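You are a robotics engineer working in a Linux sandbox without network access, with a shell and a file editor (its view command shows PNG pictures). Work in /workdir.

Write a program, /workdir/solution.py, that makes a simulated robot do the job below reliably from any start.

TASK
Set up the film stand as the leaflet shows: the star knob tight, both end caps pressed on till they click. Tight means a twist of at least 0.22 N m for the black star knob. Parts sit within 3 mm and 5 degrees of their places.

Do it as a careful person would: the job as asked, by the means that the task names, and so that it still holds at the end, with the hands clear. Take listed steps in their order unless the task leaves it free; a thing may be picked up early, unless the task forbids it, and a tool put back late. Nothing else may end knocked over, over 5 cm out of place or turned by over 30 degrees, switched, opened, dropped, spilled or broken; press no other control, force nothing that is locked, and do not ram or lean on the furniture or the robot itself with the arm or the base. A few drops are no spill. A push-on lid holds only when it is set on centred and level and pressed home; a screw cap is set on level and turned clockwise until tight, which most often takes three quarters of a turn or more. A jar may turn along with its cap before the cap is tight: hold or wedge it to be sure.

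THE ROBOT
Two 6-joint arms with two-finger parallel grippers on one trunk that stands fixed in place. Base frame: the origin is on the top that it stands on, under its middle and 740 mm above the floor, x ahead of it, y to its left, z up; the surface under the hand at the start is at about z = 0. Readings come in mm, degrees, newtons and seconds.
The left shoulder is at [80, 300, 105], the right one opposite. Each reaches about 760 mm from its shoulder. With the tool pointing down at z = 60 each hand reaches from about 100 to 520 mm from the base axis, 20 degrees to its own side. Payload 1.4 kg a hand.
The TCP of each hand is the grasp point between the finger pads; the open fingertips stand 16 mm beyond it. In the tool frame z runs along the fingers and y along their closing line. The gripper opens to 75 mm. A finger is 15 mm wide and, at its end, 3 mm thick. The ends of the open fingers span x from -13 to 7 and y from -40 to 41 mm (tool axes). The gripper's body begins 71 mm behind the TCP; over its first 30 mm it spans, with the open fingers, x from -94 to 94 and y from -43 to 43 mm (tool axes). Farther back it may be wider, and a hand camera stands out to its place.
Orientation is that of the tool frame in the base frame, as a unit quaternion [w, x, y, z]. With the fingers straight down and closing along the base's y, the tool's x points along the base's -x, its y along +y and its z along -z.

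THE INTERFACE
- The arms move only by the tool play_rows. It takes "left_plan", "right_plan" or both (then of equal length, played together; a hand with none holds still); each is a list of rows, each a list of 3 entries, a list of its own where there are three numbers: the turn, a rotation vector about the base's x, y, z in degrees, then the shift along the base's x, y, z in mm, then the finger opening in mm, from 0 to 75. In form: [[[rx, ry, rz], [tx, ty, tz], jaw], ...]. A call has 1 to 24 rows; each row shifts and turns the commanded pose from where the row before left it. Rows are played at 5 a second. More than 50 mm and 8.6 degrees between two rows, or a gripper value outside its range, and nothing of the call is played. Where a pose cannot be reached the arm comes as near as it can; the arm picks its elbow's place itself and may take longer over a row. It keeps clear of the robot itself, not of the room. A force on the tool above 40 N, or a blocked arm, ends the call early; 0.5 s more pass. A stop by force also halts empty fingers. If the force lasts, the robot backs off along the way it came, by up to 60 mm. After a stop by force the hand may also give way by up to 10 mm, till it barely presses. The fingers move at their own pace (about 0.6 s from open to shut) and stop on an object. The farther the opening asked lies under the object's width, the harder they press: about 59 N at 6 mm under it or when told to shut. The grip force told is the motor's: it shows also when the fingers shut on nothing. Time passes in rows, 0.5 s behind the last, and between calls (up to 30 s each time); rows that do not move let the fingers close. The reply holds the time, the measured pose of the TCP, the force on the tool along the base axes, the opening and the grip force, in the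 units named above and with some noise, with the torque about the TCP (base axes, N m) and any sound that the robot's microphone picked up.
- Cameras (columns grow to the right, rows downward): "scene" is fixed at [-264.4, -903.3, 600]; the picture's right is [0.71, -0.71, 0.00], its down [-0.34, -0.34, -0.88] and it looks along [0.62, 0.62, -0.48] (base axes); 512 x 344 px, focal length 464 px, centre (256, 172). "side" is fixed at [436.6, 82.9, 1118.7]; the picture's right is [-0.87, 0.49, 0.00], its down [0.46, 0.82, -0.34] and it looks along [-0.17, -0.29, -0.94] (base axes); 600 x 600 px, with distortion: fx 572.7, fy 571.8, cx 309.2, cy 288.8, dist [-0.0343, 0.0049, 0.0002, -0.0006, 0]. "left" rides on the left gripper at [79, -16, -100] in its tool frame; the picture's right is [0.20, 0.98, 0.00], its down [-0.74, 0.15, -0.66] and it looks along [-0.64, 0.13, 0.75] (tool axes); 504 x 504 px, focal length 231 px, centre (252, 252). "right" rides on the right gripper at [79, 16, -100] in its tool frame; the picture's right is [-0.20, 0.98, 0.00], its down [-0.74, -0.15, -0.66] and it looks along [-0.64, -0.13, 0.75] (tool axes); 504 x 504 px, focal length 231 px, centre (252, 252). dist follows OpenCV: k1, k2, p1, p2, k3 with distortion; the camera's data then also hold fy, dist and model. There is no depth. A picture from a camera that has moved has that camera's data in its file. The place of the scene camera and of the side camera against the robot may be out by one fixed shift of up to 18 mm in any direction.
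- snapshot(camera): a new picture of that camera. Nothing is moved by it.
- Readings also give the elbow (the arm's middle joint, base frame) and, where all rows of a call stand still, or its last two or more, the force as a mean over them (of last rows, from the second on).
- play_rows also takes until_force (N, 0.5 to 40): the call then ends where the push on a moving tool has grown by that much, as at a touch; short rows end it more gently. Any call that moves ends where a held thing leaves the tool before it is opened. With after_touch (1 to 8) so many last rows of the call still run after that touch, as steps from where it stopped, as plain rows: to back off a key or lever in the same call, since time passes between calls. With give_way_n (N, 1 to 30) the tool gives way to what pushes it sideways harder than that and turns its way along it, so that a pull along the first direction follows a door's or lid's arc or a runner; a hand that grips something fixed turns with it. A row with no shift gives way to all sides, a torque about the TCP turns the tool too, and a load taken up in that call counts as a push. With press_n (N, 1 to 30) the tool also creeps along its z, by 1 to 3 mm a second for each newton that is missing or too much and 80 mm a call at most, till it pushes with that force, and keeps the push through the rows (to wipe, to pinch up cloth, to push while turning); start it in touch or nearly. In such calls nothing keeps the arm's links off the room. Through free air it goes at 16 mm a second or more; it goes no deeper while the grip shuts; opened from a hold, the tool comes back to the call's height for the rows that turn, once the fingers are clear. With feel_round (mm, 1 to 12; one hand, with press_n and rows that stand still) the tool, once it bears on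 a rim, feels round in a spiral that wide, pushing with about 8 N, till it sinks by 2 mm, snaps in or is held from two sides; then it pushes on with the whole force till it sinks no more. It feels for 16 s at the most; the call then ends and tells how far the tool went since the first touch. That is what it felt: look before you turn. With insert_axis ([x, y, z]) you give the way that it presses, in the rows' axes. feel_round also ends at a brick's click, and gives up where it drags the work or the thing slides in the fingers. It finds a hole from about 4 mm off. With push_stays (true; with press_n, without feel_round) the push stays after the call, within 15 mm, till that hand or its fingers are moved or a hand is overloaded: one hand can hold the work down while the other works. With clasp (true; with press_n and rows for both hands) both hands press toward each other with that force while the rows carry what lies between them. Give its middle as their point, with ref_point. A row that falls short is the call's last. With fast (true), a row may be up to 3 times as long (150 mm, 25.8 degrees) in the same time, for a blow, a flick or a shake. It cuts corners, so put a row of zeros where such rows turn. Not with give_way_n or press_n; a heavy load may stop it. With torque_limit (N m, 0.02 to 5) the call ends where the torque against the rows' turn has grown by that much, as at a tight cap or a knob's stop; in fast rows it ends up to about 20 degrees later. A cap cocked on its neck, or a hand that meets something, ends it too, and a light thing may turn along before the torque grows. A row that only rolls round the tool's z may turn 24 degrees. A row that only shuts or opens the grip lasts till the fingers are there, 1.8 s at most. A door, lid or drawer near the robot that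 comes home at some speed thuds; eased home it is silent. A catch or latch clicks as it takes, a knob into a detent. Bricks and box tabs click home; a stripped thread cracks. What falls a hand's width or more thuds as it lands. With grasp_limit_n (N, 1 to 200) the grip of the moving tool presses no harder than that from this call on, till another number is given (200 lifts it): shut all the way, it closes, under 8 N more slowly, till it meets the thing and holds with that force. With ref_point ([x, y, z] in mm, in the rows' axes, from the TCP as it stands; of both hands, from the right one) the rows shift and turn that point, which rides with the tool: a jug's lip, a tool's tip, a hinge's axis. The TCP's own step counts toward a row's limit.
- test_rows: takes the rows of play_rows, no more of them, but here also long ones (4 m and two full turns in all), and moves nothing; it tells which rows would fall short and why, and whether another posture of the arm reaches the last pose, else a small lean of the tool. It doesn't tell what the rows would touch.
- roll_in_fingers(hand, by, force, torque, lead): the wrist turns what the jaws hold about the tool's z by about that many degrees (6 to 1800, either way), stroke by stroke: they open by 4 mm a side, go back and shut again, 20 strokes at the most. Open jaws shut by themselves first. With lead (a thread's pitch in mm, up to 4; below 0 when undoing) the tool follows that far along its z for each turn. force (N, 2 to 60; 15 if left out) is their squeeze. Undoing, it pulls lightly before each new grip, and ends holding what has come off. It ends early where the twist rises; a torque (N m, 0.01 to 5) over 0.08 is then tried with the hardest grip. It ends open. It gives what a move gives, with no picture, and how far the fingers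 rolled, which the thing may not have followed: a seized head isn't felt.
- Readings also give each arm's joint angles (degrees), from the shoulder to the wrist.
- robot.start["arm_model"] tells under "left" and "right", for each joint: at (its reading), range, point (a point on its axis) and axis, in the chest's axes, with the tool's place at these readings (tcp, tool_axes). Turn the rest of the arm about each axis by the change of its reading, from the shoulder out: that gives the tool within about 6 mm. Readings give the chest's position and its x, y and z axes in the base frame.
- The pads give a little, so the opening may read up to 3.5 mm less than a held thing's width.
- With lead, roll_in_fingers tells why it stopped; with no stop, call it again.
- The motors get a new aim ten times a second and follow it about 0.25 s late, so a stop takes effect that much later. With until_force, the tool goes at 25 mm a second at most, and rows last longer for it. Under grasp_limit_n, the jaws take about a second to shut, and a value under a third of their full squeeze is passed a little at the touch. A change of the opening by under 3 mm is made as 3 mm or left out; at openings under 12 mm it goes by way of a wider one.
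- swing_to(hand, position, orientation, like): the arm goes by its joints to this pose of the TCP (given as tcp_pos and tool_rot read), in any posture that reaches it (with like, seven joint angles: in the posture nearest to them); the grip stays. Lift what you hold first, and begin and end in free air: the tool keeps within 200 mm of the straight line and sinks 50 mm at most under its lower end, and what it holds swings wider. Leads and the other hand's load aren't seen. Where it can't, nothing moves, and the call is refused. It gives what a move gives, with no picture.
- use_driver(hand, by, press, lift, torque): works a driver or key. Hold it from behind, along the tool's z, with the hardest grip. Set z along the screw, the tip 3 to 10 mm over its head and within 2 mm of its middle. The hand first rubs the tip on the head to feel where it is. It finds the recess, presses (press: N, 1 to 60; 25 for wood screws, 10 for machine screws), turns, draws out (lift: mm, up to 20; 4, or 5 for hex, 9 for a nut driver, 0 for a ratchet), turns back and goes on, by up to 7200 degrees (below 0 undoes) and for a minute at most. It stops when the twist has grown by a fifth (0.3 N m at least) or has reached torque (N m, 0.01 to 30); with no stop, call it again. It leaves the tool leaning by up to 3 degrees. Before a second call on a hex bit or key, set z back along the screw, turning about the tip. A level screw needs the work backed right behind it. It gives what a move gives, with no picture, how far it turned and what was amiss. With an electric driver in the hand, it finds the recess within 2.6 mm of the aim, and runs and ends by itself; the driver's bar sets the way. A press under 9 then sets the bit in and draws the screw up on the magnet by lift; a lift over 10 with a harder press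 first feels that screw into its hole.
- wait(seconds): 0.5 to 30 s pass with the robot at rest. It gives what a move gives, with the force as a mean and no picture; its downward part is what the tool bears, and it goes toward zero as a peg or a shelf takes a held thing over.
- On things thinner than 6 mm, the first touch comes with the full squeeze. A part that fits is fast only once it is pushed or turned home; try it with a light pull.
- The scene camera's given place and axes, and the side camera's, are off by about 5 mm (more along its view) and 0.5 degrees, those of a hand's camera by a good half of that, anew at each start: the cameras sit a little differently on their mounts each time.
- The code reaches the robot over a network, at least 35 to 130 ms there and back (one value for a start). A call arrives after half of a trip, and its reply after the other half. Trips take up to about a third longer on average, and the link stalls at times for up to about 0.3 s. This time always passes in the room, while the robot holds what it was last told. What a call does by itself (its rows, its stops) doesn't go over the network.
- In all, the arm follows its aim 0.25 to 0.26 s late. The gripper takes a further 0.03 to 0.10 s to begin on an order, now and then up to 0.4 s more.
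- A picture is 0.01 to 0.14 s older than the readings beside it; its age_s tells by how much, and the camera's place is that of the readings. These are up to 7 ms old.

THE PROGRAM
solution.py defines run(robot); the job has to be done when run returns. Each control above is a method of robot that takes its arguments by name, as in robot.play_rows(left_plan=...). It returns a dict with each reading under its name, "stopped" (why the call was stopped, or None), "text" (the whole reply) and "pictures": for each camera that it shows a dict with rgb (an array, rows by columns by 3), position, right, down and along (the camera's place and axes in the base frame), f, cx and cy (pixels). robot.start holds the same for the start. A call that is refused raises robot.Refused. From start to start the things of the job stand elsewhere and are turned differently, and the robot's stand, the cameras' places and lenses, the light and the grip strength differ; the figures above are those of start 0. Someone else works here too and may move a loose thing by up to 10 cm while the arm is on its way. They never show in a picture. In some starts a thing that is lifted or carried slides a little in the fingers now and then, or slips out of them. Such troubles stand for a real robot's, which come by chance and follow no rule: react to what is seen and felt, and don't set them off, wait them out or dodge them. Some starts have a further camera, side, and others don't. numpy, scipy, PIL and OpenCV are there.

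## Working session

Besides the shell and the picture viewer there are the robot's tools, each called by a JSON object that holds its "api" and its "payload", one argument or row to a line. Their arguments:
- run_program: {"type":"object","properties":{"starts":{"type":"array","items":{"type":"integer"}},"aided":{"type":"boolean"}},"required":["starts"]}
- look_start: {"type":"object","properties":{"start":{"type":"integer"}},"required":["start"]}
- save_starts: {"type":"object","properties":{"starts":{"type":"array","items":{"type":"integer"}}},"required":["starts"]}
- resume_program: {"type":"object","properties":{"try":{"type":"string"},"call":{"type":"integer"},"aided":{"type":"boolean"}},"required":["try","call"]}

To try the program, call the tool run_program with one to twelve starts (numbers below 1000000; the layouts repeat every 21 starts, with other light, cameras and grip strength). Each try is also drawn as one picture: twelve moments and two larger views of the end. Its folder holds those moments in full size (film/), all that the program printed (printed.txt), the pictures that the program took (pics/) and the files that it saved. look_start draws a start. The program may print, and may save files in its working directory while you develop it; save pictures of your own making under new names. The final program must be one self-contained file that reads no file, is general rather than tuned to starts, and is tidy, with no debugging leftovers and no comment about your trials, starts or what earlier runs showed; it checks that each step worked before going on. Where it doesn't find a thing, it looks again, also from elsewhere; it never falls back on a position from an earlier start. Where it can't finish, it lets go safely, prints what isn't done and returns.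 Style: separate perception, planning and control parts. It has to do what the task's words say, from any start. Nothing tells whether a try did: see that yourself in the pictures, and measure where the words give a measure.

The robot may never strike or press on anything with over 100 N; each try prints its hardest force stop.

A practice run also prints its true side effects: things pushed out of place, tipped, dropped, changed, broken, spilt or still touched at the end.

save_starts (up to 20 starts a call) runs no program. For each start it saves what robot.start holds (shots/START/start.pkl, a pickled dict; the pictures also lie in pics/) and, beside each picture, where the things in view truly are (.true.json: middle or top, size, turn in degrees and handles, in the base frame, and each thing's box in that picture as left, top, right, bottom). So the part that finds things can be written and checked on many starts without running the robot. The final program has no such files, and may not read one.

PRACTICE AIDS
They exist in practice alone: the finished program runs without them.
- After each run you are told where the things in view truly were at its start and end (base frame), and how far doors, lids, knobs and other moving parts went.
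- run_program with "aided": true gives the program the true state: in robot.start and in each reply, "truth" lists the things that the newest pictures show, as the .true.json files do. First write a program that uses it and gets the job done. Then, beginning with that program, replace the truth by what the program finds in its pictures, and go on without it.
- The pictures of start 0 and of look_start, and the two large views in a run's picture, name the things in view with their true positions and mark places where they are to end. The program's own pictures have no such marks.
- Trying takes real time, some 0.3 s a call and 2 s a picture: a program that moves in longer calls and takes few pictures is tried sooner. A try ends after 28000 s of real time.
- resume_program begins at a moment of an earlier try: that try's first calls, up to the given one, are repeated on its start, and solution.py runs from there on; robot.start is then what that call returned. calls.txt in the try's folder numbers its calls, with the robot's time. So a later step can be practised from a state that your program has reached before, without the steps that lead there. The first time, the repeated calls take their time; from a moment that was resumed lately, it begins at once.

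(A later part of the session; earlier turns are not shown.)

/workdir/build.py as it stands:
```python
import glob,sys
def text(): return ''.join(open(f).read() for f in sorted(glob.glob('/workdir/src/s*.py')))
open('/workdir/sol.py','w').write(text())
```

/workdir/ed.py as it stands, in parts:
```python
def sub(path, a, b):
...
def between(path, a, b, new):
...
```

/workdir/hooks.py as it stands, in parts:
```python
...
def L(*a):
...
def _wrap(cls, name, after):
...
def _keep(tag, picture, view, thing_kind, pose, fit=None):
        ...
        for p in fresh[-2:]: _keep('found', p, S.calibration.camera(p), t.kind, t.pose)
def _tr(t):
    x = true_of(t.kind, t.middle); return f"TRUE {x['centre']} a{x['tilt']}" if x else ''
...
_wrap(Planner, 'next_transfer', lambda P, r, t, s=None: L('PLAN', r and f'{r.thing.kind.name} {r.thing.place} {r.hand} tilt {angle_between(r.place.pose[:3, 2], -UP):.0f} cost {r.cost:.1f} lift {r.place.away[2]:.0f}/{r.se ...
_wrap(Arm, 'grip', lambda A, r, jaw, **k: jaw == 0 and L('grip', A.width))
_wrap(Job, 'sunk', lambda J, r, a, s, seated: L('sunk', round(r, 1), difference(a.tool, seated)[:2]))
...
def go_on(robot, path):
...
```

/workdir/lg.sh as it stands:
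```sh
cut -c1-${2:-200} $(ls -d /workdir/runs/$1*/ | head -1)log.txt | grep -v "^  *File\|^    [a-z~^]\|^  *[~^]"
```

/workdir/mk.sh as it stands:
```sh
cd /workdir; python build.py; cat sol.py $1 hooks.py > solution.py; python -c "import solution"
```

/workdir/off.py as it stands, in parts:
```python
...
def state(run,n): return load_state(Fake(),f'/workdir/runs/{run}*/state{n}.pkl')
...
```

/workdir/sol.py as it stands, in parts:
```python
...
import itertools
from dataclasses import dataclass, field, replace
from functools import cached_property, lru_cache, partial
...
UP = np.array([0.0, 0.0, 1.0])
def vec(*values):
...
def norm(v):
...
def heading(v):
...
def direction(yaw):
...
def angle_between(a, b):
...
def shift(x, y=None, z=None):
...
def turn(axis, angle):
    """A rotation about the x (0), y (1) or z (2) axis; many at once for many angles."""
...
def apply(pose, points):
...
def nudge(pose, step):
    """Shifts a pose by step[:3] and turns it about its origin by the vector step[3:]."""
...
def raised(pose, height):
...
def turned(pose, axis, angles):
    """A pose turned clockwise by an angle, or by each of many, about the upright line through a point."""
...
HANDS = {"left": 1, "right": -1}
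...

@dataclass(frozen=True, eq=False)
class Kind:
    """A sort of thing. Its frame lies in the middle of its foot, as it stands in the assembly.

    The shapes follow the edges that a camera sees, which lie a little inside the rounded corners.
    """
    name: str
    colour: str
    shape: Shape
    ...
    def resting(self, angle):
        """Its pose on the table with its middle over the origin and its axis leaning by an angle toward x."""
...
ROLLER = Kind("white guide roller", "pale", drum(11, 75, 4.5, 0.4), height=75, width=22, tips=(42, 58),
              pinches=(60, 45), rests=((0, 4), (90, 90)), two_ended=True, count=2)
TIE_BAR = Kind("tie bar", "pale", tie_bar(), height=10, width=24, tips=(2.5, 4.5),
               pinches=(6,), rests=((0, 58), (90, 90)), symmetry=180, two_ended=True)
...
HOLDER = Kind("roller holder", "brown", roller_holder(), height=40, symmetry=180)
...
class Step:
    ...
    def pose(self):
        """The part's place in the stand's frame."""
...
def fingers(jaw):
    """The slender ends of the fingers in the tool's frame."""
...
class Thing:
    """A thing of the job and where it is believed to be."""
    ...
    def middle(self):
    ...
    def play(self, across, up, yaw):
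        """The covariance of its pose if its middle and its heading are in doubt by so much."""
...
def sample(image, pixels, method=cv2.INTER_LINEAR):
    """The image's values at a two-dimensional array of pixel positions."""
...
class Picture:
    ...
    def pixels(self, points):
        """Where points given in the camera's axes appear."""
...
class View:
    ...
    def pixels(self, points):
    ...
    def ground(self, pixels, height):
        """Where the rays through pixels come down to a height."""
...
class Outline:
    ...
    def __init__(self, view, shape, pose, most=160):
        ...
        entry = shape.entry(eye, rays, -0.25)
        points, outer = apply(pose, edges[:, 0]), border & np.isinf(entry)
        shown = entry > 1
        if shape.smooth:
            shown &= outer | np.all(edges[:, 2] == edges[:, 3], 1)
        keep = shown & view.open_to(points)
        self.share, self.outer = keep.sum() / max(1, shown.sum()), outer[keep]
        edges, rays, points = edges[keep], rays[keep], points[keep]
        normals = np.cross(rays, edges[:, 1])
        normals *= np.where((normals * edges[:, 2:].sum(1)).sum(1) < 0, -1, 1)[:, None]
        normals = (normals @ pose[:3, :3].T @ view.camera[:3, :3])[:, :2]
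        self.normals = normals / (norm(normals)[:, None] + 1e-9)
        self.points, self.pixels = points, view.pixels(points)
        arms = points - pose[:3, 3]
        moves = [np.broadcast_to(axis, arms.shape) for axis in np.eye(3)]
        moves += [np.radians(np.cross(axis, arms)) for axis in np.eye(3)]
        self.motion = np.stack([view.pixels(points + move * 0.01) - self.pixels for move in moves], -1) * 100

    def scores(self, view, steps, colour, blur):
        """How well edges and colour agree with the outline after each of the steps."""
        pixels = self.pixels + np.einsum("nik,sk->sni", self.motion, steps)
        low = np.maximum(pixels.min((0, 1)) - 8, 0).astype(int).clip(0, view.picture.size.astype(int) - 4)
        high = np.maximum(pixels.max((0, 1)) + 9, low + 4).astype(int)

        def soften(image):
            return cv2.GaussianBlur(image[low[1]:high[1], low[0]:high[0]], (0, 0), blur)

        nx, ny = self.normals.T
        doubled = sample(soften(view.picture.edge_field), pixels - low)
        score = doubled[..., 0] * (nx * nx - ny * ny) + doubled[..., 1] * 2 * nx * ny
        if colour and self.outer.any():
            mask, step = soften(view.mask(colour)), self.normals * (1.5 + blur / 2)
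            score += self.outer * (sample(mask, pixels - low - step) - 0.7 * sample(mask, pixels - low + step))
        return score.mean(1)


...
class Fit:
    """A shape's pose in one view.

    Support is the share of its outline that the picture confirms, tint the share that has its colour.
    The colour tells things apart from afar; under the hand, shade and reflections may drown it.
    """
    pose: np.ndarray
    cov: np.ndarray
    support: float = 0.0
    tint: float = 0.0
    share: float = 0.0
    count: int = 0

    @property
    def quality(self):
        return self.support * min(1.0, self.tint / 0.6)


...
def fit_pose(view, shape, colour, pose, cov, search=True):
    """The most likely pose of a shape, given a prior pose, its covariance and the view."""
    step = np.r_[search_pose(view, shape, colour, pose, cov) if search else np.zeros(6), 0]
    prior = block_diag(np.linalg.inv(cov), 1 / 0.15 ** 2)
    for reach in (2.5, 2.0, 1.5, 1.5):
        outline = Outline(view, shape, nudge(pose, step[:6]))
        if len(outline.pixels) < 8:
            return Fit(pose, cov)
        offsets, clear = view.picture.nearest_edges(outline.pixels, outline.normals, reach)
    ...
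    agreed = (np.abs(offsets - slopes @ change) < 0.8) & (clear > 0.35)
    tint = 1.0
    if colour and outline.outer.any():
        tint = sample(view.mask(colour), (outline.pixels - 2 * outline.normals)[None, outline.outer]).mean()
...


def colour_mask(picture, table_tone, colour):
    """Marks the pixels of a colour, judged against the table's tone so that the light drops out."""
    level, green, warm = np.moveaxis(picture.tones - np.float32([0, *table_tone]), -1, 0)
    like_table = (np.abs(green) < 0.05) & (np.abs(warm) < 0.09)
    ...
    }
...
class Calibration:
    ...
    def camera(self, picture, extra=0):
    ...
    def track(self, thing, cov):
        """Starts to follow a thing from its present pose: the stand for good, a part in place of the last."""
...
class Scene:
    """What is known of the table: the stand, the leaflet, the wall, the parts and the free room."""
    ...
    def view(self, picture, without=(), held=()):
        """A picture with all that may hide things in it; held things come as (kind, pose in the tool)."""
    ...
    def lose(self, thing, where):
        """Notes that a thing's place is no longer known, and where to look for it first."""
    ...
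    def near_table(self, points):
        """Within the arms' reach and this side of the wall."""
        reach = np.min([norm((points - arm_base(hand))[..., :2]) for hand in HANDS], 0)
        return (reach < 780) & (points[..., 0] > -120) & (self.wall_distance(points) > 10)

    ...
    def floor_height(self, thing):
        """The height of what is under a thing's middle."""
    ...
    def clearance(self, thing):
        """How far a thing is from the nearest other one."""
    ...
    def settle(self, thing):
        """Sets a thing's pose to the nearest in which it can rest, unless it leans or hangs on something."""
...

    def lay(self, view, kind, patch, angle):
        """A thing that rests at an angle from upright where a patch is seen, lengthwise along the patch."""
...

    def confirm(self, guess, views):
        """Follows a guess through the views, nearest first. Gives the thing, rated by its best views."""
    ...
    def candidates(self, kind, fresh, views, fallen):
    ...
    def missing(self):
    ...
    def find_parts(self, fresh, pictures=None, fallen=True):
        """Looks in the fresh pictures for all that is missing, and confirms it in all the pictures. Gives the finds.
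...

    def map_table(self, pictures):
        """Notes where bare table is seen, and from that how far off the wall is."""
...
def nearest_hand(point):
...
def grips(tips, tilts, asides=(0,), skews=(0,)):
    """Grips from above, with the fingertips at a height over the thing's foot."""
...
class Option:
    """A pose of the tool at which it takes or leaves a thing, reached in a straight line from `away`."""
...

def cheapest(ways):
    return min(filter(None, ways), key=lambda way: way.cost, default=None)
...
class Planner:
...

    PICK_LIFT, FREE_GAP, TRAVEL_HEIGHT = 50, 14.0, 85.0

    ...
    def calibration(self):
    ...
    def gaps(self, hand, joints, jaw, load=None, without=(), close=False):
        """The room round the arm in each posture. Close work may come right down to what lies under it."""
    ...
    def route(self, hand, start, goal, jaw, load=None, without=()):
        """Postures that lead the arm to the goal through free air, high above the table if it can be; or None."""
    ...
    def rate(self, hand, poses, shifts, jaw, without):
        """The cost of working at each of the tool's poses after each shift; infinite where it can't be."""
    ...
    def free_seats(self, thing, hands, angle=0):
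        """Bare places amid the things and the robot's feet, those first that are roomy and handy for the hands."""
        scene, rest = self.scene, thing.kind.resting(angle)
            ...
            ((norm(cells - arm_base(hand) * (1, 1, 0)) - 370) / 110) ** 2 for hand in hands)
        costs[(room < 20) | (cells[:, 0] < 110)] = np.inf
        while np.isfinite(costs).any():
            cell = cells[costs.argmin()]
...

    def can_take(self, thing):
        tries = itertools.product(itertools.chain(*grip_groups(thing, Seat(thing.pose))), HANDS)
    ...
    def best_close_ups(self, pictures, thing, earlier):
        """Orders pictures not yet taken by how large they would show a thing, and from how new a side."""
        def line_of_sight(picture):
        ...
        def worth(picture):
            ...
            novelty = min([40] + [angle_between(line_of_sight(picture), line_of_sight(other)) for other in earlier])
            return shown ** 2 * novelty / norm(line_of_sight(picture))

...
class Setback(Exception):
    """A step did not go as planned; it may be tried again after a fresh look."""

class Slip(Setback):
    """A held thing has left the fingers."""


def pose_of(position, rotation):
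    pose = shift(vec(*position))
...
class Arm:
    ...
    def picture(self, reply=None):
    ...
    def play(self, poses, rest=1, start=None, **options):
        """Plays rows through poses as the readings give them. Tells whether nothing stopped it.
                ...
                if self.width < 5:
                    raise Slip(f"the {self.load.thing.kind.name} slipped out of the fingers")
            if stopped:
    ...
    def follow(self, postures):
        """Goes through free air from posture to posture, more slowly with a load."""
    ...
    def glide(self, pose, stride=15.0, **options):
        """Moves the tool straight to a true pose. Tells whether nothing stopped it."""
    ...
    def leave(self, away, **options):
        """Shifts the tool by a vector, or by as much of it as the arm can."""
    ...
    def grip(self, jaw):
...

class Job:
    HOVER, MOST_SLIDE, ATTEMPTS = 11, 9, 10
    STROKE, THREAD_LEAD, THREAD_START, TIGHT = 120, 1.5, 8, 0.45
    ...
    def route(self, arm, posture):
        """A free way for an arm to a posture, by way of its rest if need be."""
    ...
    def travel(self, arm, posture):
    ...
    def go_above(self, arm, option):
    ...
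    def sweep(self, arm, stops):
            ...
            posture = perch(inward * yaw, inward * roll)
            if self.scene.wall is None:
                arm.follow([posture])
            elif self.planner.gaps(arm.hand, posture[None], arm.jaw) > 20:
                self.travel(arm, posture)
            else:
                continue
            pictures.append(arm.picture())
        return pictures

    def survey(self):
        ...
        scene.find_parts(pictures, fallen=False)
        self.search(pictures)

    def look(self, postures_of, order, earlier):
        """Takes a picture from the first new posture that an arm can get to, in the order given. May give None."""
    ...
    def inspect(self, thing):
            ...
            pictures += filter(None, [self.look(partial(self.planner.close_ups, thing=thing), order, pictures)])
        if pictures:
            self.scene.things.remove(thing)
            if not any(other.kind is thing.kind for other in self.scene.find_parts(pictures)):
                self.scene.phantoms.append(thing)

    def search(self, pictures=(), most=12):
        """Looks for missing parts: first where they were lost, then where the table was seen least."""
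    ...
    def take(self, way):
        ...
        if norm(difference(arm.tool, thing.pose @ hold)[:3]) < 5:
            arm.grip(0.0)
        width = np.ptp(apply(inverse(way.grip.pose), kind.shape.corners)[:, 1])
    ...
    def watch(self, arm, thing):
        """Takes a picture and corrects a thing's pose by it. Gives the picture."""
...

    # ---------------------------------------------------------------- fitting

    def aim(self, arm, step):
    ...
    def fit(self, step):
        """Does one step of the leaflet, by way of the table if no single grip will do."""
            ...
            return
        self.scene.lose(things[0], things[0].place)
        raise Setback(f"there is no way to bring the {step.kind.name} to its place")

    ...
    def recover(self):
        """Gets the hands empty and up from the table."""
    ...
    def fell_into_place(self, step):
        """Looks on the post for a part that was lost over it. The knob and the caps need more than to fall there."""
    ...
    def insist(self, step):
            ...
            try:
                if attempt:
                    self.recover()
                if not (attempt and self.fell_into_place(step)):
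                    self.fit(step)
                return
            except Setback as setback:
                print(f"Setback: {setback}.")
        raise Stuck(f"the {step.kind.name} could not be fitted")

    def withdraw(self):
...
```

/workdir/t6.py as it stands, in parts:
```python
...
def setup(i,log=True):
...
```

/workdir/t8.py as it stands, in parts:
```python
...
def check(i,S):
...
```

View /workdir/view/a.png

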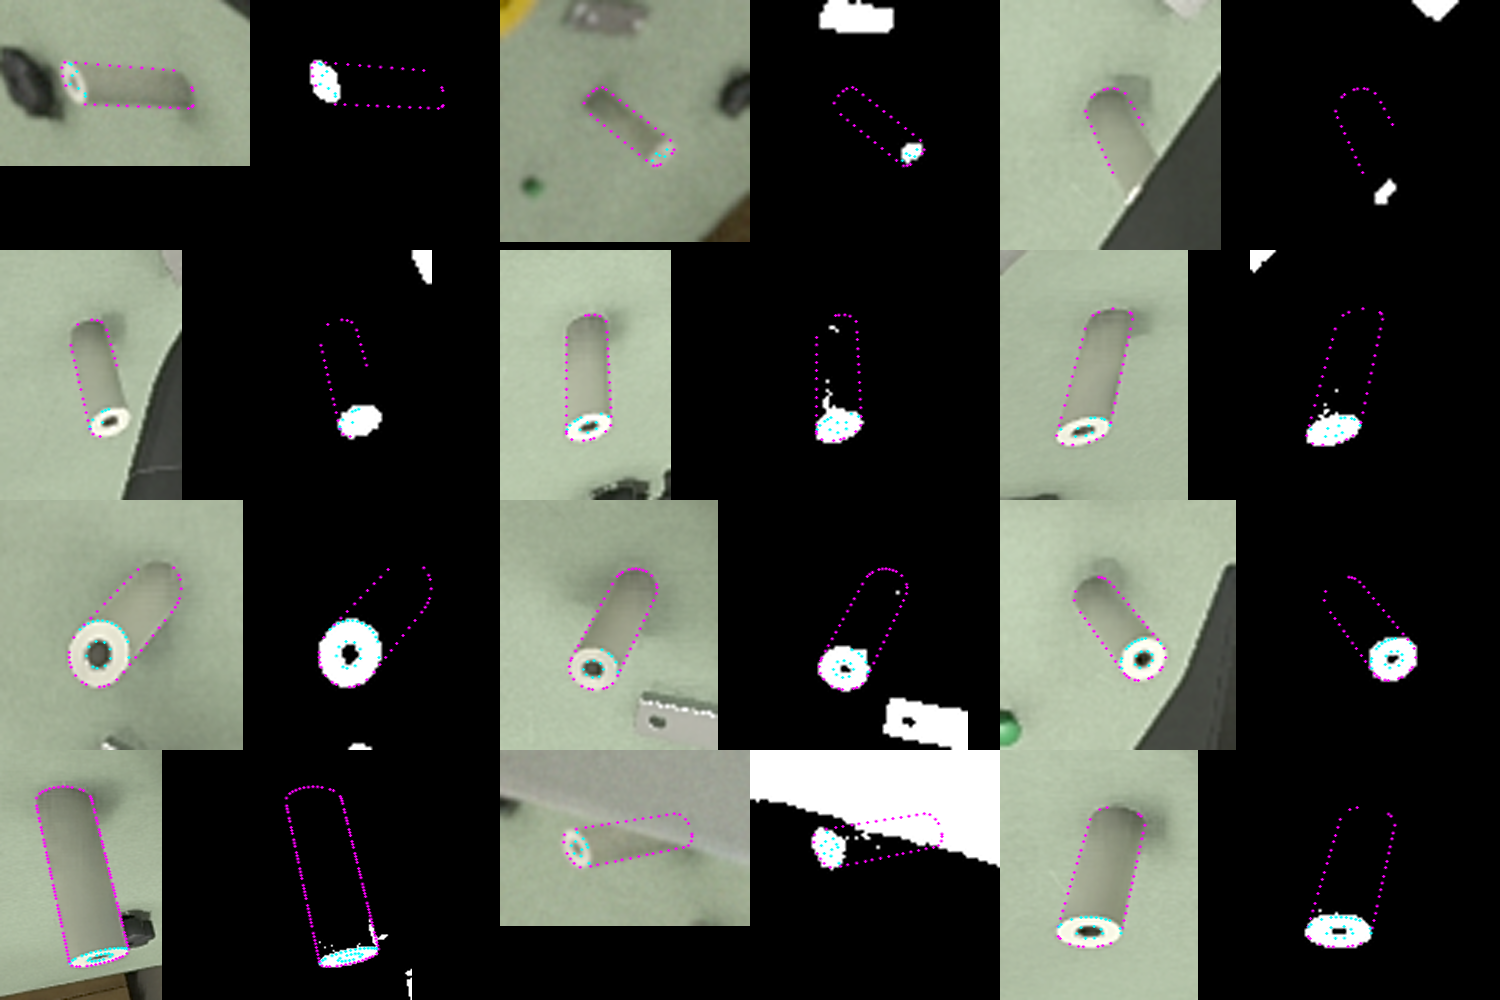

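```bash
cd /workdir
cat > e9.py <<'E'
from ed import *
sub('3','''        normals = np.cross(rays, edges[:, 1])
''','''        facing = np.einsum("nij,nj->ni", edges[:, 2:], rays) < 0
        self.on_top = self.outer & np.any(facing & (edges[:, 2:] @ pose[2, :3] > 0.7), 1)
        normals = np.cross(rays, edges[:, 1])
''')
sub('3','''        if colour and self.outer.any():
            mask, step = soften(view.mask(colour)), self.normals * (1.5 + blur / 2)
            score += self.outer * (sample(mask, pixels - low - step) - 0.7 * sample(mask, pixels - low + step))
''','''        mask, step = soften(view.mask(colour)), self.normals * (1.5 + blur / 2)
        score += self.outer * (sample(mask, pixels - low - step) - 0.7 * sample(mask, pixels - low + step))
''')
sub('3','''    Support is the share of its outline that the picture confirms, tint the share that has its colour.
    The colour tells things apart from afar; under the hand, shade and reflections may drown it.
''','''    Support is the share of its outline that the picture confirms. Tint is the share that has its colour,
    all round or else along its top: the sides of a pale thing may take on the table's tone.
''')
between('3','    tint = 1.0\n','\n\ndef colour_mask','''    tints = sample(view.mask(colour), (outline.pixels - 2 * outline.normals)[None])[0]
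    tint = max(tints[part].sum() / max(3, part.sum()) for part in (outline.outer, outline.on_top))
    return Fit(nudge(pose, step[:6]), np.linalg.inv(information)[:6, :6],
               agreed.mean(), tint, outline.share, len(agreed))
''')
sub('3','self.tint / 0.6','self.tint / 0.55')
between('4','    def lay(self','    def confirm','''    def lay(self, view, kind, patch, angle, level):
        """A thing that rests at an angle from upright, lengthwise along a patch seen at a share of its height."""
        rest, floor = kind.resting(angle), 0
        for _ in range(2):
            points = view.ground(patch, floor + 2 * level * Thing(kind, rest).middle[2])[:, :2]
            yaw = heading(np.linalg.svd(points - points.mean(0), full_matrices=False)[2][0])
            thing = Thing(kind, shift(*points.mean(0), floor) @ turn(2, yaw) @ rest)
            floor = self.floor_height(thing)
        return thing

    def guesses(self, view, kind, patch, angle, leaning):
        """Things at an angle from upright that might show as a patch.

        A patch that is too big may be several things, one that is too small just a thing's top.
        """
        whole = self.lay(view, kind, patch, angle, 0.57)
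        outline = view.pixels(apply(whole.pose, kind.shape.corners)).astype(np.float32)
        ratio = 4 * len(patch) / max(1.0, cv2.contourArea(cv2.convexHull(outline)))
        if not (0.25 if angle else 0.12) < ratio < 8:
            return
        starts = patch[np.linspace(0, len(patch) - 1, round(ratio) if ratio > 1.7 else 1).astype(int)]
        groups = vq(patch, kmeans(patch, starts)[0])[0]
        for group, level in itertools.product(np.unique(groups), [0.57] + [1] * (ratio < 0.7 and kind is ROLLER)):
            thing = self.lay(view, kind, patch[groups == group], angle, level)
            for yaw in range(0, 180 if kind.two_ended else 360, 45) if angle % 180 else [0]:
                yield Thing(kind, turned(thing.pose, thing.middle, yaw))
                if leaning and self.clearance(thing) < 12:
                    yield Thing(kind, turned(thing.pose, thing.middle, yaw), askew=True)

''')
sub('4','''        """Within the arms' reach and this side of the wall."""''','''        """Within the arms' reach, clear of their feet and this side of the wall."""''')
sub('4','return (reach < 780) &','return (reach > 105) & (reach < 780) &')
sub('4','''    def map_table(''','''    def reconsider(self, thing, pictures):
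        """Replaces a thing by what close pictures show at or near its place, if they show one of its kind."""
        self.things.remove(thing)
        views = [self.view(picture) for picture in pictures]
        found = [self.confirm(thing, views)] + self.candidates(thing.kind, views, views, fallen=True)
        found = [new for new in found if norm(new.middle - thing.middle) < 150 and new.quality > 0.56
                 and not any(map(new.overlaps, self.things))]
        if found:
            self.things.append(max(found, key=lambda new: new.quality))
            self.settle(self.things[-1])
        else:
            self.phantoms.append(thing)
            self.lose(thing, thing.place)

    def map_table(''')
sub('7','''        if pictures:
            self.scene.things.remove(thing)
            if not any(other.kind is thing.kind for other in self.scene.find_parts(pictures)):
                self.scene.phantoms.append(thing)
''','''        if pictures or thing.quality < 0.68:
            self.scene.reconsider(thing, pictures)
''')
sub('5','''by how large they would show a thing, and from how new a side."""''','''by how large and steeply they would show a thing, and from how new a side."""''')
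sub('5','return shown ** 2 * novelty / norm(line_of_sight(picture))','return shown ** 2 * novelty * line_of_sight(picture)[2] / norm(line_of_sight(picture)) ** 2')
sub('h',"def _tr(t):","_wrap(Scene, 'reconsider', lambda S, r, t, P: (L('parts', len(S.things), [k.name for k in S.missing()], *(f'| {x.kind.name} {x.middle.round()} a{x.angle:.0f}{\"!\" * bool(x.askew)} q{x.quality:.2f} {_tr(x)}' for x in S.things[-1:] if x.kind is t.kind and t not in S.phantoms), '| again'), [_keep('found', p, S.calibration.camera(p), t.kind, (t if t in S.phantoms else S.things[-1]).pose) for p in P]))\ndef _tr(t):")
E
python e9.py && python build.py && cat dev.py | head -50; cat all.sh; ls -d runs/*start* | sed 's/runs\///' | tr '\n' ' '
```

```text
import build,pickle,glob,sys,time
from sol import *
from kin import q2R
from mont import mont
from truth import truth
np.set_printoptions(suppress=True,precision=2,linewidth=200)
def campose(d):
    C=np.array([d['right'],d['down'],d['along']]).T; u,_,v=np.linalg.svd(C); T=np.eye(4); T[:3,:3]=u@v; T[:3,3]=d['position']; return T
def toolpose(r,h):
    W=np.eye(4); W[:3,:3]=q2R(r[h+'_tool_rot']); W[:3,3]=r[h+'_tcp_pos']; return W
def loadlog(f):
    log=pickle.load(open(f,'rb')); st=log[0][1]; M={h:inverse(toolpose(st,h))@campose(st['pictures'][h]) for h in HANDS}; out=[]; last=st
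    for tag,r,_ in log:
        if 'left_tcp_pos' in r: last=r
        for h in HANDS:
            if h in r.get('pictures',{}):
                d=r['pictures'][h]; out.append(Picture(h,d,solve_joints(h,campose(d)@inverse(M[h])),last[h+'_gripper_width'],colour_cast(st['pictures'][h]['rgb'])))
    return out
def fromrun(run,upto=52):
    import json,os
    d=glob.glob(f'/workdir/runs/{run}/')[0]; st=pickle.load(open(sorted(glob.glob(d+'state*.pkl'))[0],'rb')); out=[]; cast={}
    for f in sorted(glob.glob(d+'pics/*_[lr][ei]*.png')):
        n,h=os.path.basename(f)[:-4].split('_')
        if len(out)==24: break
        x=json.load(open(f[:-3]+'json')); x['rgb']=cv2.imread(f)[...,::-1].copy(); cast.setdefault(h,colour_cast(x['rgb']))
        out.append(Picture(h,x,solve_joints(h,campose(x)@inverse(st['arms'][h][0])),10 if int(n) else 75,cast[h]))
    return out
def survey(i):
    if i>20: return fromrun(f'0[3-9]?_start{i}')
    return loadlog(glob.glob(f'/workdir/runs/01[01]_start{i}/log.pkl')[0])
def draw(view,shape,pose,k=4,pad=14,size=None,im=None):
    o=Outline(view,shape,pose,most=300)
    if len(o.pixels)==0: return np.zeros((50,50,3),np.uint8)
    lo=np.maximum(o.pixels.min(0)-pad,0).astype(int); hi=np.minimum(o.pixels.max(0)+pad,503).astype(int)
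    if size: k=size/max(hi-lo)
    c=cv2.resize(view.picture.rgb[lo[1]:hi[1],lo[0]:hi[0],::-1],None,fx=k,fy=k,interpolation=cv2.INTER_CUBIC)
    for p,ou in zip(o.pixels,o.outer): cv2.circle(c,tuple((((p-lo+.5)*k-.5)*16).astype(int).tolist()),14,(255,0,255) if ou else (255,255,0),-1,cv2.LINE_AA,4)
    return c
export OMP_NUM_THREADS=1 OPENBLAS_NUM_THREADS=1; python build.py; (python -W ignore $1 0 1 2 3 4 5 6 7 8 9 10 > o1 2>&1 & sleep 1; python -W ignore $1 11 12 13 14 15 16 17 18 19 20 >o2 2>&1; wait); cat o1 o2
002_start1 004_start0 005_start13 005_start14 005_start20 005_start35 006_start0 006_start13 007_start13 008_start13 009_start5 010_start0 010_start1 010_start10 010_start2 010_start3 010_start4 010_start5 010_start6 010_start7 010_start8 010_start9 011_start11 011_start12 011_start13 011_start14 011_start15 011_start16 011_start17 011_start18 011_start19 011_start20 012_start0 013_start0 014_start0 015_start0 016_start15 016_start4 017_start0 018_start0 019_start0 020_start0 021_start0 022_start0 023_start0 024_start0 025_start0 026_start0 026_start15 027_start21 027_start22 027_start23 027_start24 027_start25 027_start26 028_start25 029_start25 030_start25 031_start25 032_start22 033_start10 033_start12 033_start13 033_start19 033_start7 033_start9 034_start0 034_start18 034_start4 034_start6 035_start41 035_start43 035_start44 035_start45 035_start47 035_start50 036_start0 037_start41 038_start52 038_start55 038_start56 038_start61 038_start65 038_start71 041_start63 041_start67 041_start69 041_start81 042_start107 042_start110 
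```

```bash
cd /workdir && sed -i "s|if i>20: return fromrun(f'0\[3-9\]?_start{i}')|if i>20: return fromrun(sorted(glob.glob(f'/workdir/runs/0[2-9]?_start{i}'))[0].split('/')[-1])|" dev.py && cat > t53.py <<'E'
from t8 import *
for i in map(int,sys.argv[1:]):
  try:
    S,P=setup(i,False); t=time.time(); S.map_table(P); S.find_parts(P,fallen=False); m=S.missing()
    if set(m)-{HOLDER}: S.find_parts(P); print("   second:",[k.name for k in m])
    print(i,check(i,S),f'minq {min(x.quality for x in S.things):.2f} {time.time()-t:.0f}s',flush=True)
  except Exception as e: print(i,'ERR',repr(e)[:100],flush=True)
E
cat > all2.sh <<'E'
export OMP_NUM_THREADS=1 OPENBLAS_NUM_THREADS=1; python build.py; (python -W ignore $1 69 63 21 22 23 24 25 26 41 43 44 0 1 2 3 4 5 6 7 8 9 10 > o1 2>&1 & sleep 1; python -W ignore $1 67 81 45 47 50 52 55 56 61 65 71 11 12 13 14 15 16 17 18 19 20 >o2 2>&1; wait); cat o1 o2
E
(timeout 570 bash all2.sh t53.py > /dev/null 2>&1); cat o1 o2
```

```text
69  | err [ 1. -1. -0.] max 3 minq 0.70 21s
63  | err [ 1. -2. -0.] max 4 minq 0.73 28s
21  | err [ 1. -2. -0.] max 4 minq 0.74 30s
22  | err [ 2. -1. -0.] max 3 minq 0.70 25s
23  | err [ 1.  1. -0.] max 5 minq 0.74 27s
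24  | err [ 1. -1. -0.] max 3 minq 0.73 24s
25 roll:0.59,dz0 | err [ 1. -1. -0.] max 4 minq 0.59 37s
26  | err [ 1.  0. -0.] max 3 minq 0.74 29s
41 knob:0.59,dz0 | err [-0.  0. -0.] max 2 minq 0.59 34s
43  | err [ 1.  1. -0.] max 4 minq 0.71 25s
44 roll:0.55,dz0 | err [ 1.  2. -0.] max 6 minq 0.55 34s
0  | err [ 2. -1. -0.] max 5 minq 0.74 28s
1 yel:0.61,dz0 | err [-1. -0. -0.] max 2 minq 0.61 31s
2  | err [ 1.  1. -0.] max 4 minq 0.72 26s
3  | err [ 1. -3. -0.] max 4 minq 0.67 26s
4  | err [ 0.  1. -0.] max 2 minq 0.71 29s
5  | err [ 1.  1. -0.] max 4 minq 0.66 22s
67  | err [-1.  1. -0.] max 3 minq 0.71 32s
81  | err [ 0.  1. -0.] max 3 minq 0.70 28s
45  | err [ 2. -2. -0.] max 4 minq 0.70 24s
47  | err [-0. -0. -0.] max 2 minq 0.65 29s
50  | err [ 0.  2. -0.] max 3 minq 0.72 25s
   second: ['white guide roller']
52  | err [ 3.  0. -0.] max 5 minq 0.76 104s
   second: ['white guide roller']
55 roll:0.57,dz0 | err [ 1.  3. -0.] max 5 minq 0.57 112s
56  | err [ 1.  0. -0.] max 6 minq 0.68 31s
61  | err [ 1.  2. -0.] max 4 minq 0.73 27s
65  | err [ 1.  2. -0.] max 5 minq 0.70 33s
71  | err [-0.  3. -0.] max 4 minq 0.73 28s
11  | err [-0. -0. -0.] max 2 minq 0.74 28s
```

```bash
cd /workdir && pkill -f t53.py
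cat > e10.py <<'E'
from ed import *
sub('5','''    def can_take(self, thing):''','''    def drag(self, thing):
        """A way to pull a low thing toward a free place with the shut fingertips on its top, or None."""
        def room(move):
            return self.scene.clearance(replace(thing, pose=shift(move + 3 * UP) @ thing.pose))

        top = vec(*thing.middle[:2], apply(thing.pose, thing.kind.shape.corners)[:, 2].max())
        stops = itertools.islice(self.free_seats(thing, [nearest_hand(thing.place)]), 30)
        moves = [direction(heading(stop.pose[:3, 3] - top)) * self.DRAG for stop in stops]
        moves = [move for move in moves if min(room(move * k / 5) for k in range(1, 6)) > min(room(0), 2.5) - 0.5]
        for move, tilt in itertools.product(sorted(moves, key=room)[::-1], (8, 24, 40, 55)):
            poses = shift(top) @ turn(2, np.arange(0, 360, 15)) @ next(grips(0, [tilt])).pose
            shifts = [UP * self.PICK_LIFT, 3 * UP, 3 * UP + move / 2, 3 * UP + move]
            costs = np.array([self.rate(hand, poses, shifts, 0, [thing]).max(0) for hand in HANDS])
            side, best = np.unravel_index(costs.argmin(), costs.shape)
            if np.isfinite(costs).any() and top[2] - thing.bottom < 58:
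                return Drag(list(HANDS)[side], Option(costs.min(), poses[best], shifts[0]), move)
        return None

    def can_take(self, thing):''')
sub('5','''def cheapest(ways):''','''@dataclass
class Drag:
    hand: str
    touch: Option
    move: np.ndarray


def cheapest(ways):''')
sub('5','PICK_LIFT, FREE_GAP, TRAVEL_HEIGHT = 50, 14.0, 85.0','PICK_LIFT, FREE_GAP, TRAVEL_HEIGHT, DRAG = 50, 14.0, 85.0, 50')
sub('5','''        costs[(room < 20) | (cells[:, 0] < 110)] = np.inf
''','''        costs += np.maximum(0, 220 - cells[:, 0]) / 20
        costs[(room < 20) | (cells[:, 0] < 110)] = np.inf
''')
sub('5','''those first that are roomy and handy for the hands."""''','''those first that are roomy, handy and away from its pole."""''')
sub('7','''    # ---------------------------------------------------------------- fitting
''','''    def drag(self, thing):
        """Pulls a thing that can't be gripped toward the open, if there is a way; then it has to be found anew."""
        way, planned = self.planner.drag(thing), thing.middle
        if way:
            arm = self.arms[way.hand]
            self.go_above(arm, way.touch)
            self.calibration.track(thing, thing.play(6, 1, 4))
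            self.watch(arm, thing)
            arm.grip(1.0)
            touch = shift(thing.middle - planned) @ way.touch.pose
            arm.glide(raised(touch, 10), rest=0)
            arm.glide(raised(touch, -3), stride=2, until_force=6)
            arm.glide(shift(way.move) @ arm.tool, stride=4, press_n=5, insert_axis=[0, 0, -1])
            arm.leave(way.touch.away)
        else:
            self.scene.phantoms.append(thing)
        self.scene.lose(thing, thing.place)

    # ---------------------------------------------------------------- fitting
''')
sub('7','''        self.scene.lose(things[0], things[0].place)
        raise Setback(f"there''','''        self.drag(things[0])
        raise Setback(f"there''')
sub('h',"_wrap(Arm, 'grip',","_wrap(Planner, 'drag', lambda P, r, t: L('PLAN drag', t.kind.name, t.middle.round(), r and (r.hand, r.move.round(), round(angle_between(r.touch.pose[:3, 2], -UP)))))\n_wrap(Arm, 'grip',")
E
python e10.py && python build.py && cat > t54.py <<'E'
from off import *
J,_=state('041_start67',607); S=J.scene
t=[t for t in S.things if t.kind is TIE_BAR][0]; print(t.middle, heading(t.pose[:,0]), S.stand.place, heading(S.stand.pose[:,0]), S.clearance(t))
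import time; t0=time.time(); J.planner.drag(t); print(time.time()-t0)
E
python -W ignore t54.py; sed -n '605,609p' runs/041_start67/calls.txt | cut -c1-150
cat > x2.py <<'E'

def run(robot):
    go_on(robot, '/workdir/runs/041_start67/state607.pkl')
E
bash mk.sh x2.py
```

```text
[267.51 140.22   5.  ] 44.74354703193183 [328.07  89.91  -0.01] -45.0608794996731 6.245236639504128
[607 0s] PLAN drag tie bar [268. 140.   5.] ('left', array([-35.,  36.,   0.]), 8)
0.34881019592285156
605 1287.5 s play_rows
606 1291.0 s play_rows
607 1291.1 s snapshot
608 1323.5 s play_rows
609 1328.3 s play_rows
```

{"api": "resume_program", "payload": {
  "try": "041_start67",
  "call": 607
}}

```text
start 67: the program ran to its end; ended at 1480 s after 96 calls; force stops 0; side effects: none; picture: runs/043_start67/film.png
truly, at the start (base frame, mm): cork brake disc middle [286.0, 267.0, 5.0], turned -158.0 degrees; red core plug middle [525.0, 181.0, 15.0], turned 150.0 degrees; black film roll middle [440.0, 275.0, 30.0], turned 46.0 degrees; yellow core plug middle [548.0, 334.0, 15.0], turned 8.0 degrees; steel pressure ring middle [413.0, 19.0, 5.0], turned 157.0 degrees; white guide roller middle [387.0, -10.0, 38.0], turned 91.0 degrees; white guide roller middle [234.0, -18.0, 38.0], turned 117.0 degrees; tie bar middle [218.0, 181.0, 5.0], turned -92.0 degrees; black star knob middle [118.0, -61.0, 12.0], turned -176.0 degrees; green end cap middle [153.0, 130.0, 8.0], turned 105.0 degrees; green end cap middle [272.0, -163.0, 8.0], turned -83.0 degrees; roller holder middle [202.0, -110.0, 20.0], turned -135.0 degrees; leaflet middle [556.0, -75.0, 133.0], turned -143.0 degrees
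truly, at the end (base frame, mm): cork brake disc middle [368.0, 127.0, 17.0], turned 162.0 degrees; red core plug middle [367.0, 127.0, 37.0], turned 132.0 degrees; black film roll middle [367.0, 126.0, 62.0], turned 16.0 degrees; yellow core plug middle [367.0, 127.0, 87.0], turned 53.0 degrees; steel pressure ring middle [367.0, 127.0, 107.0], turned -123.0 degrees; white guide roller middle [290.0, 21.0, 50.0], turned -102.0 degrees; white guide roller middle [293.0, 81.0, 50.0], turned 144.0 degrees; tie bar middle [292.0, 50.0, 92.0], turned -93.0 degrees; black star knob middle [368.0, 127.0, 124.0], turned 114.0 degrees; green end cap middle [293.0, 81.0, 106.0], turned 103.0 degrees; green end cap middle [290.0, 21.0, 106.0], turned -89.0 degrees; roller holder middle [202.0, -110.0, 20.0], turned -135.0 degrees; leaflet middle [556.0, -75.0, 133.0], turned -143.0 degrees
Setback: there is no way to bring the tie bar to its place.
```

```bash
cd /workdir && bash lg.sh 043_start67 200 | head -36; cat o1 o2 | tail -12
```

```text
[607 0s] PLAN None
[607 0s] PLAN None
[607 0s] PLAN drag tie bar [268. 140.   5.] ('left', array([-35.,  36.,   0.]), 8)
[610 1327s] obs tie bar s0.72 sh0.98 [266.3 141.   -0.5] [266.2 141.   -0.4]
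[613 1332s] ODD l 9 [ -0.4   0.9 -14.7] {'until_force': 6} [268.1, 146.9, 25.6] F [0.2, 0.5, 2.4] M [0.0, -0.04, 0.04] w 0.0 ["stopped in row 8 (left hand): the force on the tool changed by as much as
[614 1336s]    l 14 [-35.4  35.   -0.1] {'press_n': 5} [246.1, 171.4, 24.0] F [2.9, -2.7, 6.7] M [-0.05, -0.04, 0.04] w 0.0 []
[615 1337s] LOSE tie bar [266.23 141.04  -0.43]
[615 1337s] SETBACK there is no way to bring the tie bar to its place
[616 1340s]    l 4 [-0.1  0.4 40. ] {'until_force': 15} [233.4, 181.8, 111.3] F [0.0, 0.1, -1.1] M [-0.07, -0.03, -0.01] w 0.0 []
[616 1340s] STATE recovered
[619 1346s] look right [  54.   19.   61.   70.    0. -108.]
[619 1346s] parts 12 [] | tie bar [248. 160.   5.] a0 q0.89 
[619 1346s] STATE inspect
[622 1357s] look left [-48. -23. 139.  49.   3. -88.]
[625 1371s] look left [-15. -38. 156.  28. -14.  84.]
[625 1371s] parts 12 [] | tie bar [246. 158.   5.] a0 q0.72  | again
[625 1371s] STATE inspected
[625 1371s] PLAN tie bar [246.36 158.24   0.  ] left tilt 8 cost 3.4 lift 32/32 back 0 skew 0 from 0deg/tool 8
[628 1384s] obs tie bar s0.82 sh1.00 [246.5 157.2  -1.3] [246.5 157.3  -1.2]
[630 1386s] obs tie bar s0.78 sh1.00 [245.7 156.3  -0.6] [246.1 156.8  -0.9]
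[631 1388s]    l 5 [ -0.    0.1 -17.4] {'until_force': 12} [250.9, 165.6, 16.7] F [-0.1, -0.1, 1.0] M [0.01, 0.0, 0.02] w 41.0 []
[632 1389s] grip 23.0
[634 1391s] load tie bar s0.68 sh0.72 shift [ 2.4  0.4 -0.1 -0.1 -0.   0.6] at [-104.79  -10.38   48.07]
[634 1391s] STATE taken tie bar
[636 1393s] load tie bar s0.79 sh0.72 shift [ 1.8  0.5  1.  -0.3 -0.7  0.6] at [-79.54  -3.11 120.75]
[638 1396s] load tie bar s0.84 sh0.73 shift [ 2.7  0.1 -0.7 -0.   0.   0.3] at [ -0.64 -51.3  121.38]
[638 1396s] obs film stand s1.00 sh0.32 [326.6  89.    0.2] [327.9  90.    0.1]
[638 1396s] load tie bar s0.84 sh0.73 shift [ 0.2  0.  -0.2 -0.   0.1  0. ] at [ -0.59 -51.03 121.46]
[640 1397s] load tie bar s0.85 sh0.73 shift [ 0.2 -0.  -0.3  0.1  0.1  0.1] at [ -0.95 -55.03 115.72]
[640 1397s] obs film stand s0.99 sh0.32 [326.8  88.7   0.3] [327.8  89.9   0.1]
[640 1397s] load tie bar s0.85 sh0.73 shift [ 0.1  0.  -0.1  0.  -0.   0. ] at [ -0.91 -54.83 115.69]
[643 1401s]    l 7 [ -0.1  -0.3 -10.4] {'until_force': 8} [294.9, 61.6, 119.3] F [1.4, 0.1, 0.6] M [0.07, -0.04, -0.02] w 23.0 []
[643 1401s] sunk 6.7 [0.02 0.29]
[643 1401s] sunk 6.7 [0.02 0.29]
[644 1403s]    l 4 [ -0.1  -0.5 -14.2] {'until_force': 8} [294.8, 61.5, 105.8] F [0.1, -0.1, 0.7] M [0.05, -0.02, 0.02] w 23.0 []
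[644 1403s] sunk 20.3 [-0.03  0.41]
45  | err [ 2. -2. -0.] max 4 minq 0.70 24s
47  | err [-0. -0. -0.] max 2 minq 0.65 29s
50  | err [ 0.  2. -0.] max 3 minq 0.72 25s
   second: ['white guide roller']
52  | err [ 3.  0. -0.] max 5 minq 0.76 104s
   second: ['white guide roller']
55 roll:0.57,dz0 | err [ 1.  3. -0.] max 5 minq 0.57 112s
56  | err [ 1.  0. -0.] max 6 minq 0.68 31s
61  | err [ 1.  2. -0.] max 4 minq 0.73 27s
65  | err [ 1.  2. -0.] max 5 minq 0.70 33s
71  | err [-0.  3. -0.] max 4 minq 0.73 28s
11  | err [-0. -0. -0.] max 2 minq 0.74 28s
```

```bash
cd /workdir
cat > e11.py <<'E'
from ed import *
sub('7','arm.grip(1.0)','arm.grip(0.0)')
sub('7','''            if self.scene.wall is None:
                arm.follow([posture])
            elif self.planner.gaps(arm.hand, posture[None], arm.jaw) > 20:
                self.travel(arm, posture)
            else:
                continue
            pictures.append(arm.picture())
''','''            if self.scene.wall is None or self.planner.gaps(arm.hand, posture[None], arm.jaw) > 20:
                with reported_setback():
                    arm.follow([posture] if self.scene.wall is None else self.route(arm, posture))
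                    pictures.append(arm.picture())
''')
sub('7','''        self.search(pictures)

''','''        with reported_setback():
            self.search(pictures)

''')
sub('7','''            try:
                if attempt:
                    self.recover()
                if not (attempt and self.fell_into_place(step)):
                    self.fit(step)
                return
            except Setback as setback:
                print(f"Setback: {setback}.")
''','''            with reported_setback():
                if attempt:
                    self.recover()
                if not (attempt and self.fell_into_place(step)):
                    self.fit(step)
                return
''')
sub('7','''            try:
                self.recover()
                for arm in self.arms.values():
                    self.rest(arm)
                return
            except Setback as setback:
                print(f"Setback: {setback}.")
''','''            with reported_setback():
                self.recover()
                for arm in self.arms.values():
                    self.rest(arm)
                return
''')
sub('7','''class Job:
''','''@contextmanager
def reported_setback():
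    """A setback ends the block, but not the job."""
    try:
        yield
    except Setback as setback:
        print(f"Setback: {setback}.")


class Job:
''')
sub('1','from dataclasses','from contextlib import contextmanager\nfrom dataclasses')
sub('6','''class Slip(Setback):
    """A held thing has left the fingers."""


''','')
sub('6','raise Slip(','raise Setback(')
E
python e11.py && grep -n "Slip" src/*.py hooks.py; bash mk.sh
```

```text
(no output)
```

{"api": "run_program", "payload": {
  "starts": [126,127,128,129,130,131,132,133,134,135,136]
}}

```text
start 126: the simulator could not run this start; take another

start 127: the simulator could not run this start; take another

start 128: the simulator could not run this start; take another

start 129: the simulator could not run this start; take another

start 130: the simulator could not run this start; take another

start 131: the simulator could not run this start; take another

start 132: the program ran to its end; ended at 787 s after 370 calls; force stops 0; side effects: none; picture: runs/044_start132/film.png
truly, at the start (base frame, mm): cork brake disc middle [486.0, -20.0, 5.0], turned -46.0 degrees; red core plug middle [301.0, 41.0, 15.0], turned -20.0 degrees; black film roll middle [461.0, -267.0, 30.0], turned -61.0 degrees; yellow core plug middle [249.0, -268.0, 15.0], turned -162.0 degrees; steel pressure ring middle [325.0, 150.0, 5.0], turned 171.0 degrees; white guide roller middle [429.0, -571.0, 38.0], turned -52.0 degrees; white guide roller middle [233.0, -487.0, 38.0], turned 95.0 degrees; tie bar middle [283.0, -412.0, 5.0], turned 108.0 degrees; black star knob middle [310.0, -661.0, 12.0], turned 87.0 degrees; green end cap middle [182.0, -303.0, 8.0], turned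 134.0 degrees; green end cap middle [148.0, -496.0, 8.0], turned 47.0 degrees; roller holder middle [420.0, -485.0, 20.0], turned -90.0 degrees; leaflet middle [633.0, -295.0, 133.0], turned -87.0 degrees
truly, at the end (base frame, mm): cork brake disc middle [370.0, -200.0, 17.0], turned -50.0 degrees; red core plug middle [370.0, -199.0, 37.0], turned -48.0 degrees; black film roll middle [370.0, -199.0, 62.0], turned 21.0 degrees; yellow core plug middle [370.0, -200.0, 87.0], turned 137.0 degrees; steel pressure ring middle [369.0, -200.0, 107.0], turned 124.0 degrees; white guide roller middle [391.0, -330.0, 50.0], turned -18.0 degrees; white guide roller middle [350.0, -285.0, 50.0], turned 150.0 degrees; tie bar middle [371.0, -308.0, 92.0], turned 132.0 degrees; black star knob middle [370.0, -200.0, 124.0], turned 163.0 degrees; green end cap middle [390.0, -330.0, 106.0], turned 178.0 degrees; green end cap middle [350.0, -285.0, 106.0], turned 125.0 degrees; roller holder middle [420.0, -485.0, 20.0], turned -90.0 degrees; leaflet middle [633.0, -295.0, 133.0], turned -87.0 degrees

start 133: the simulator could not run this start; take another

start 134: the simulator could not run this start; take another

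start 135: the program did not end by itself; ended at 71 s after 52 calls; force stops 0; side effects: none; picture: runs/044_start135/film.png
truly, at the start (base frame, mm): cork brake disc middle [307.0, 352.0, 5.0], turned -75.0 degrees; red core plug middle [533.0, 378.0, 15.0], turned 163.0 degrees; black film roll middle [189.0, 223.0, 30.0], turned -35.0 degrees; yellow core plug middle [653.0, 429.0, 15.0], turned 151.0 degrees; steel pressure ring middle [388.0, 308.0, 5.0], turned 59.0 degrees; white guide roller middle [221.0, 81.0, 38.0], turned -36.0 degrees; white guide roller middle [61.0, 171.0, 48.0], turned 85.0 degrees; tie bar middle [30.0, 143.0, 5.0], turned -135.0 degrees; black star knob middle [84.0, -78.0, 12.0], turned 113.0 degrees; green end cap middle [178.0, 34.0, 8.0], turned -158.0 degrees; green end cap middle [238.0, -130.0, 8.0], turned 179.0 degrees; roller holder middle [202.0, -39.0, 20.0], turned -135.0 degrees; leaflet middle [527.0, -28.0, 133.0], turned -134.0 degrees
truly, at the end (base frame, mm): cork brake disc middle [307.0, 352.0, 5.0], turned -75.0 degrees; red core plug middle [533.0, 378.0, 15.0], turned 163.0 degrees; black film roll middle [189.0, 223.0, 30.0], turned -35.0 degrees; yellow core plug middle [653.0, 429.0, 15.0], turned 151.0 degrees; steel pressure ring middle [388.0, 308.0, 5.0], turned 59.0 degrees; white guide roller middle [221.0, 81.0, 38.0], turned -36.0 degrees; white guide roller middle [61.0, 171.0, 48.0], turned 85.0 degrees; tie bar middle [30.0, 143.0, 5.0], turned -135.0 degrees; black star knob middle [84.0, -78.0, 12.0], turned 113.0 degrees; green end cap middle [178.0, 34.0, 8.0], turned -158.0 degrees; green end cap middle [238.0, -130.0, 8.0], turned 179.0 degrees; roller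 holder middle [202.0, -39.0, 20.0], turned -135.0 degrees; leaflet middle [527.0, -28.0, 133.0], turned -134.0 degrees

start 136: the simulator could not run this start; take another
```

```bash
cd /workdir; ls -d runs/044*; ls runs/044_start135 | head -20; cat runs/044_start135/printed.txt | tail; cat runs/044_start135/log.txt | tail -5; tail -3 runs/044_start135/calls.txt; free -m; df -h /workdir /tmp | cat; cat /sys/fs/cgroup/memory.max /sys/fs/cgroup/memory.peak /sys/fs/cgroup/memory.events 2>/dev/null; ps aux --sort=-rss | head -8 | cut -c1-200; du -sh runs
```

```text
runs/044_start126
runs/044_start127
runs/044_start128
runs/044_start129
runs/044_start130
runs/044_start131
runs/044_start132
runs/044_start133
runs/044_start134
runs/044_start135
runs/044_start136
calls.txt
film
film.png
log.txt
pics
printed.txt
solution.py
50 67.2 s play_rows
51 67.3 s snapshot
52 71.1 s play_rows
               total        used        free      shared  buff/cache   available
Mem:            3984         349        3657          13         198        3635
Swap:              0           0           0
Filesystem      Size  Used Avail Use% Mounted on
/dev/vda        252G  5.8G   76G   8% /
/dev/vda        252G  5.8G   76G   8% /
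USER       PID %CPU %MEM    VSZ   RSS TTY      STAT START   TIME COMMAND
root         1  0.4  0.3  67656 14440 ?        S<Ll 14:22   1:58 /process_api --firecracker-init --addr 0.0.0.0:2024 --max-ws-buffer-size 32768 --block-local-connections --log-vsock-port 5002 --contro
agent    28212  0.0  0.1   7112  4232 ?        R    22:06   0:00 ps aux --sort=-rss
agent    28214  0.0  0.0   7696  3460 ?        S    22:06   0:00 cut -c1-200
agent    28196  0.0  0.0   6084  3312 ?        S    22:06   0:00 bash /dev/fd/3
agent    28213  0.0  0.0   7696  3308 ?        S    22:06   0:00 head -8
agent      445  0.0  0.0   6084  3296 ?        Ss   14:22   0:01 bash /dev/fd/3
3.8G	runs
```

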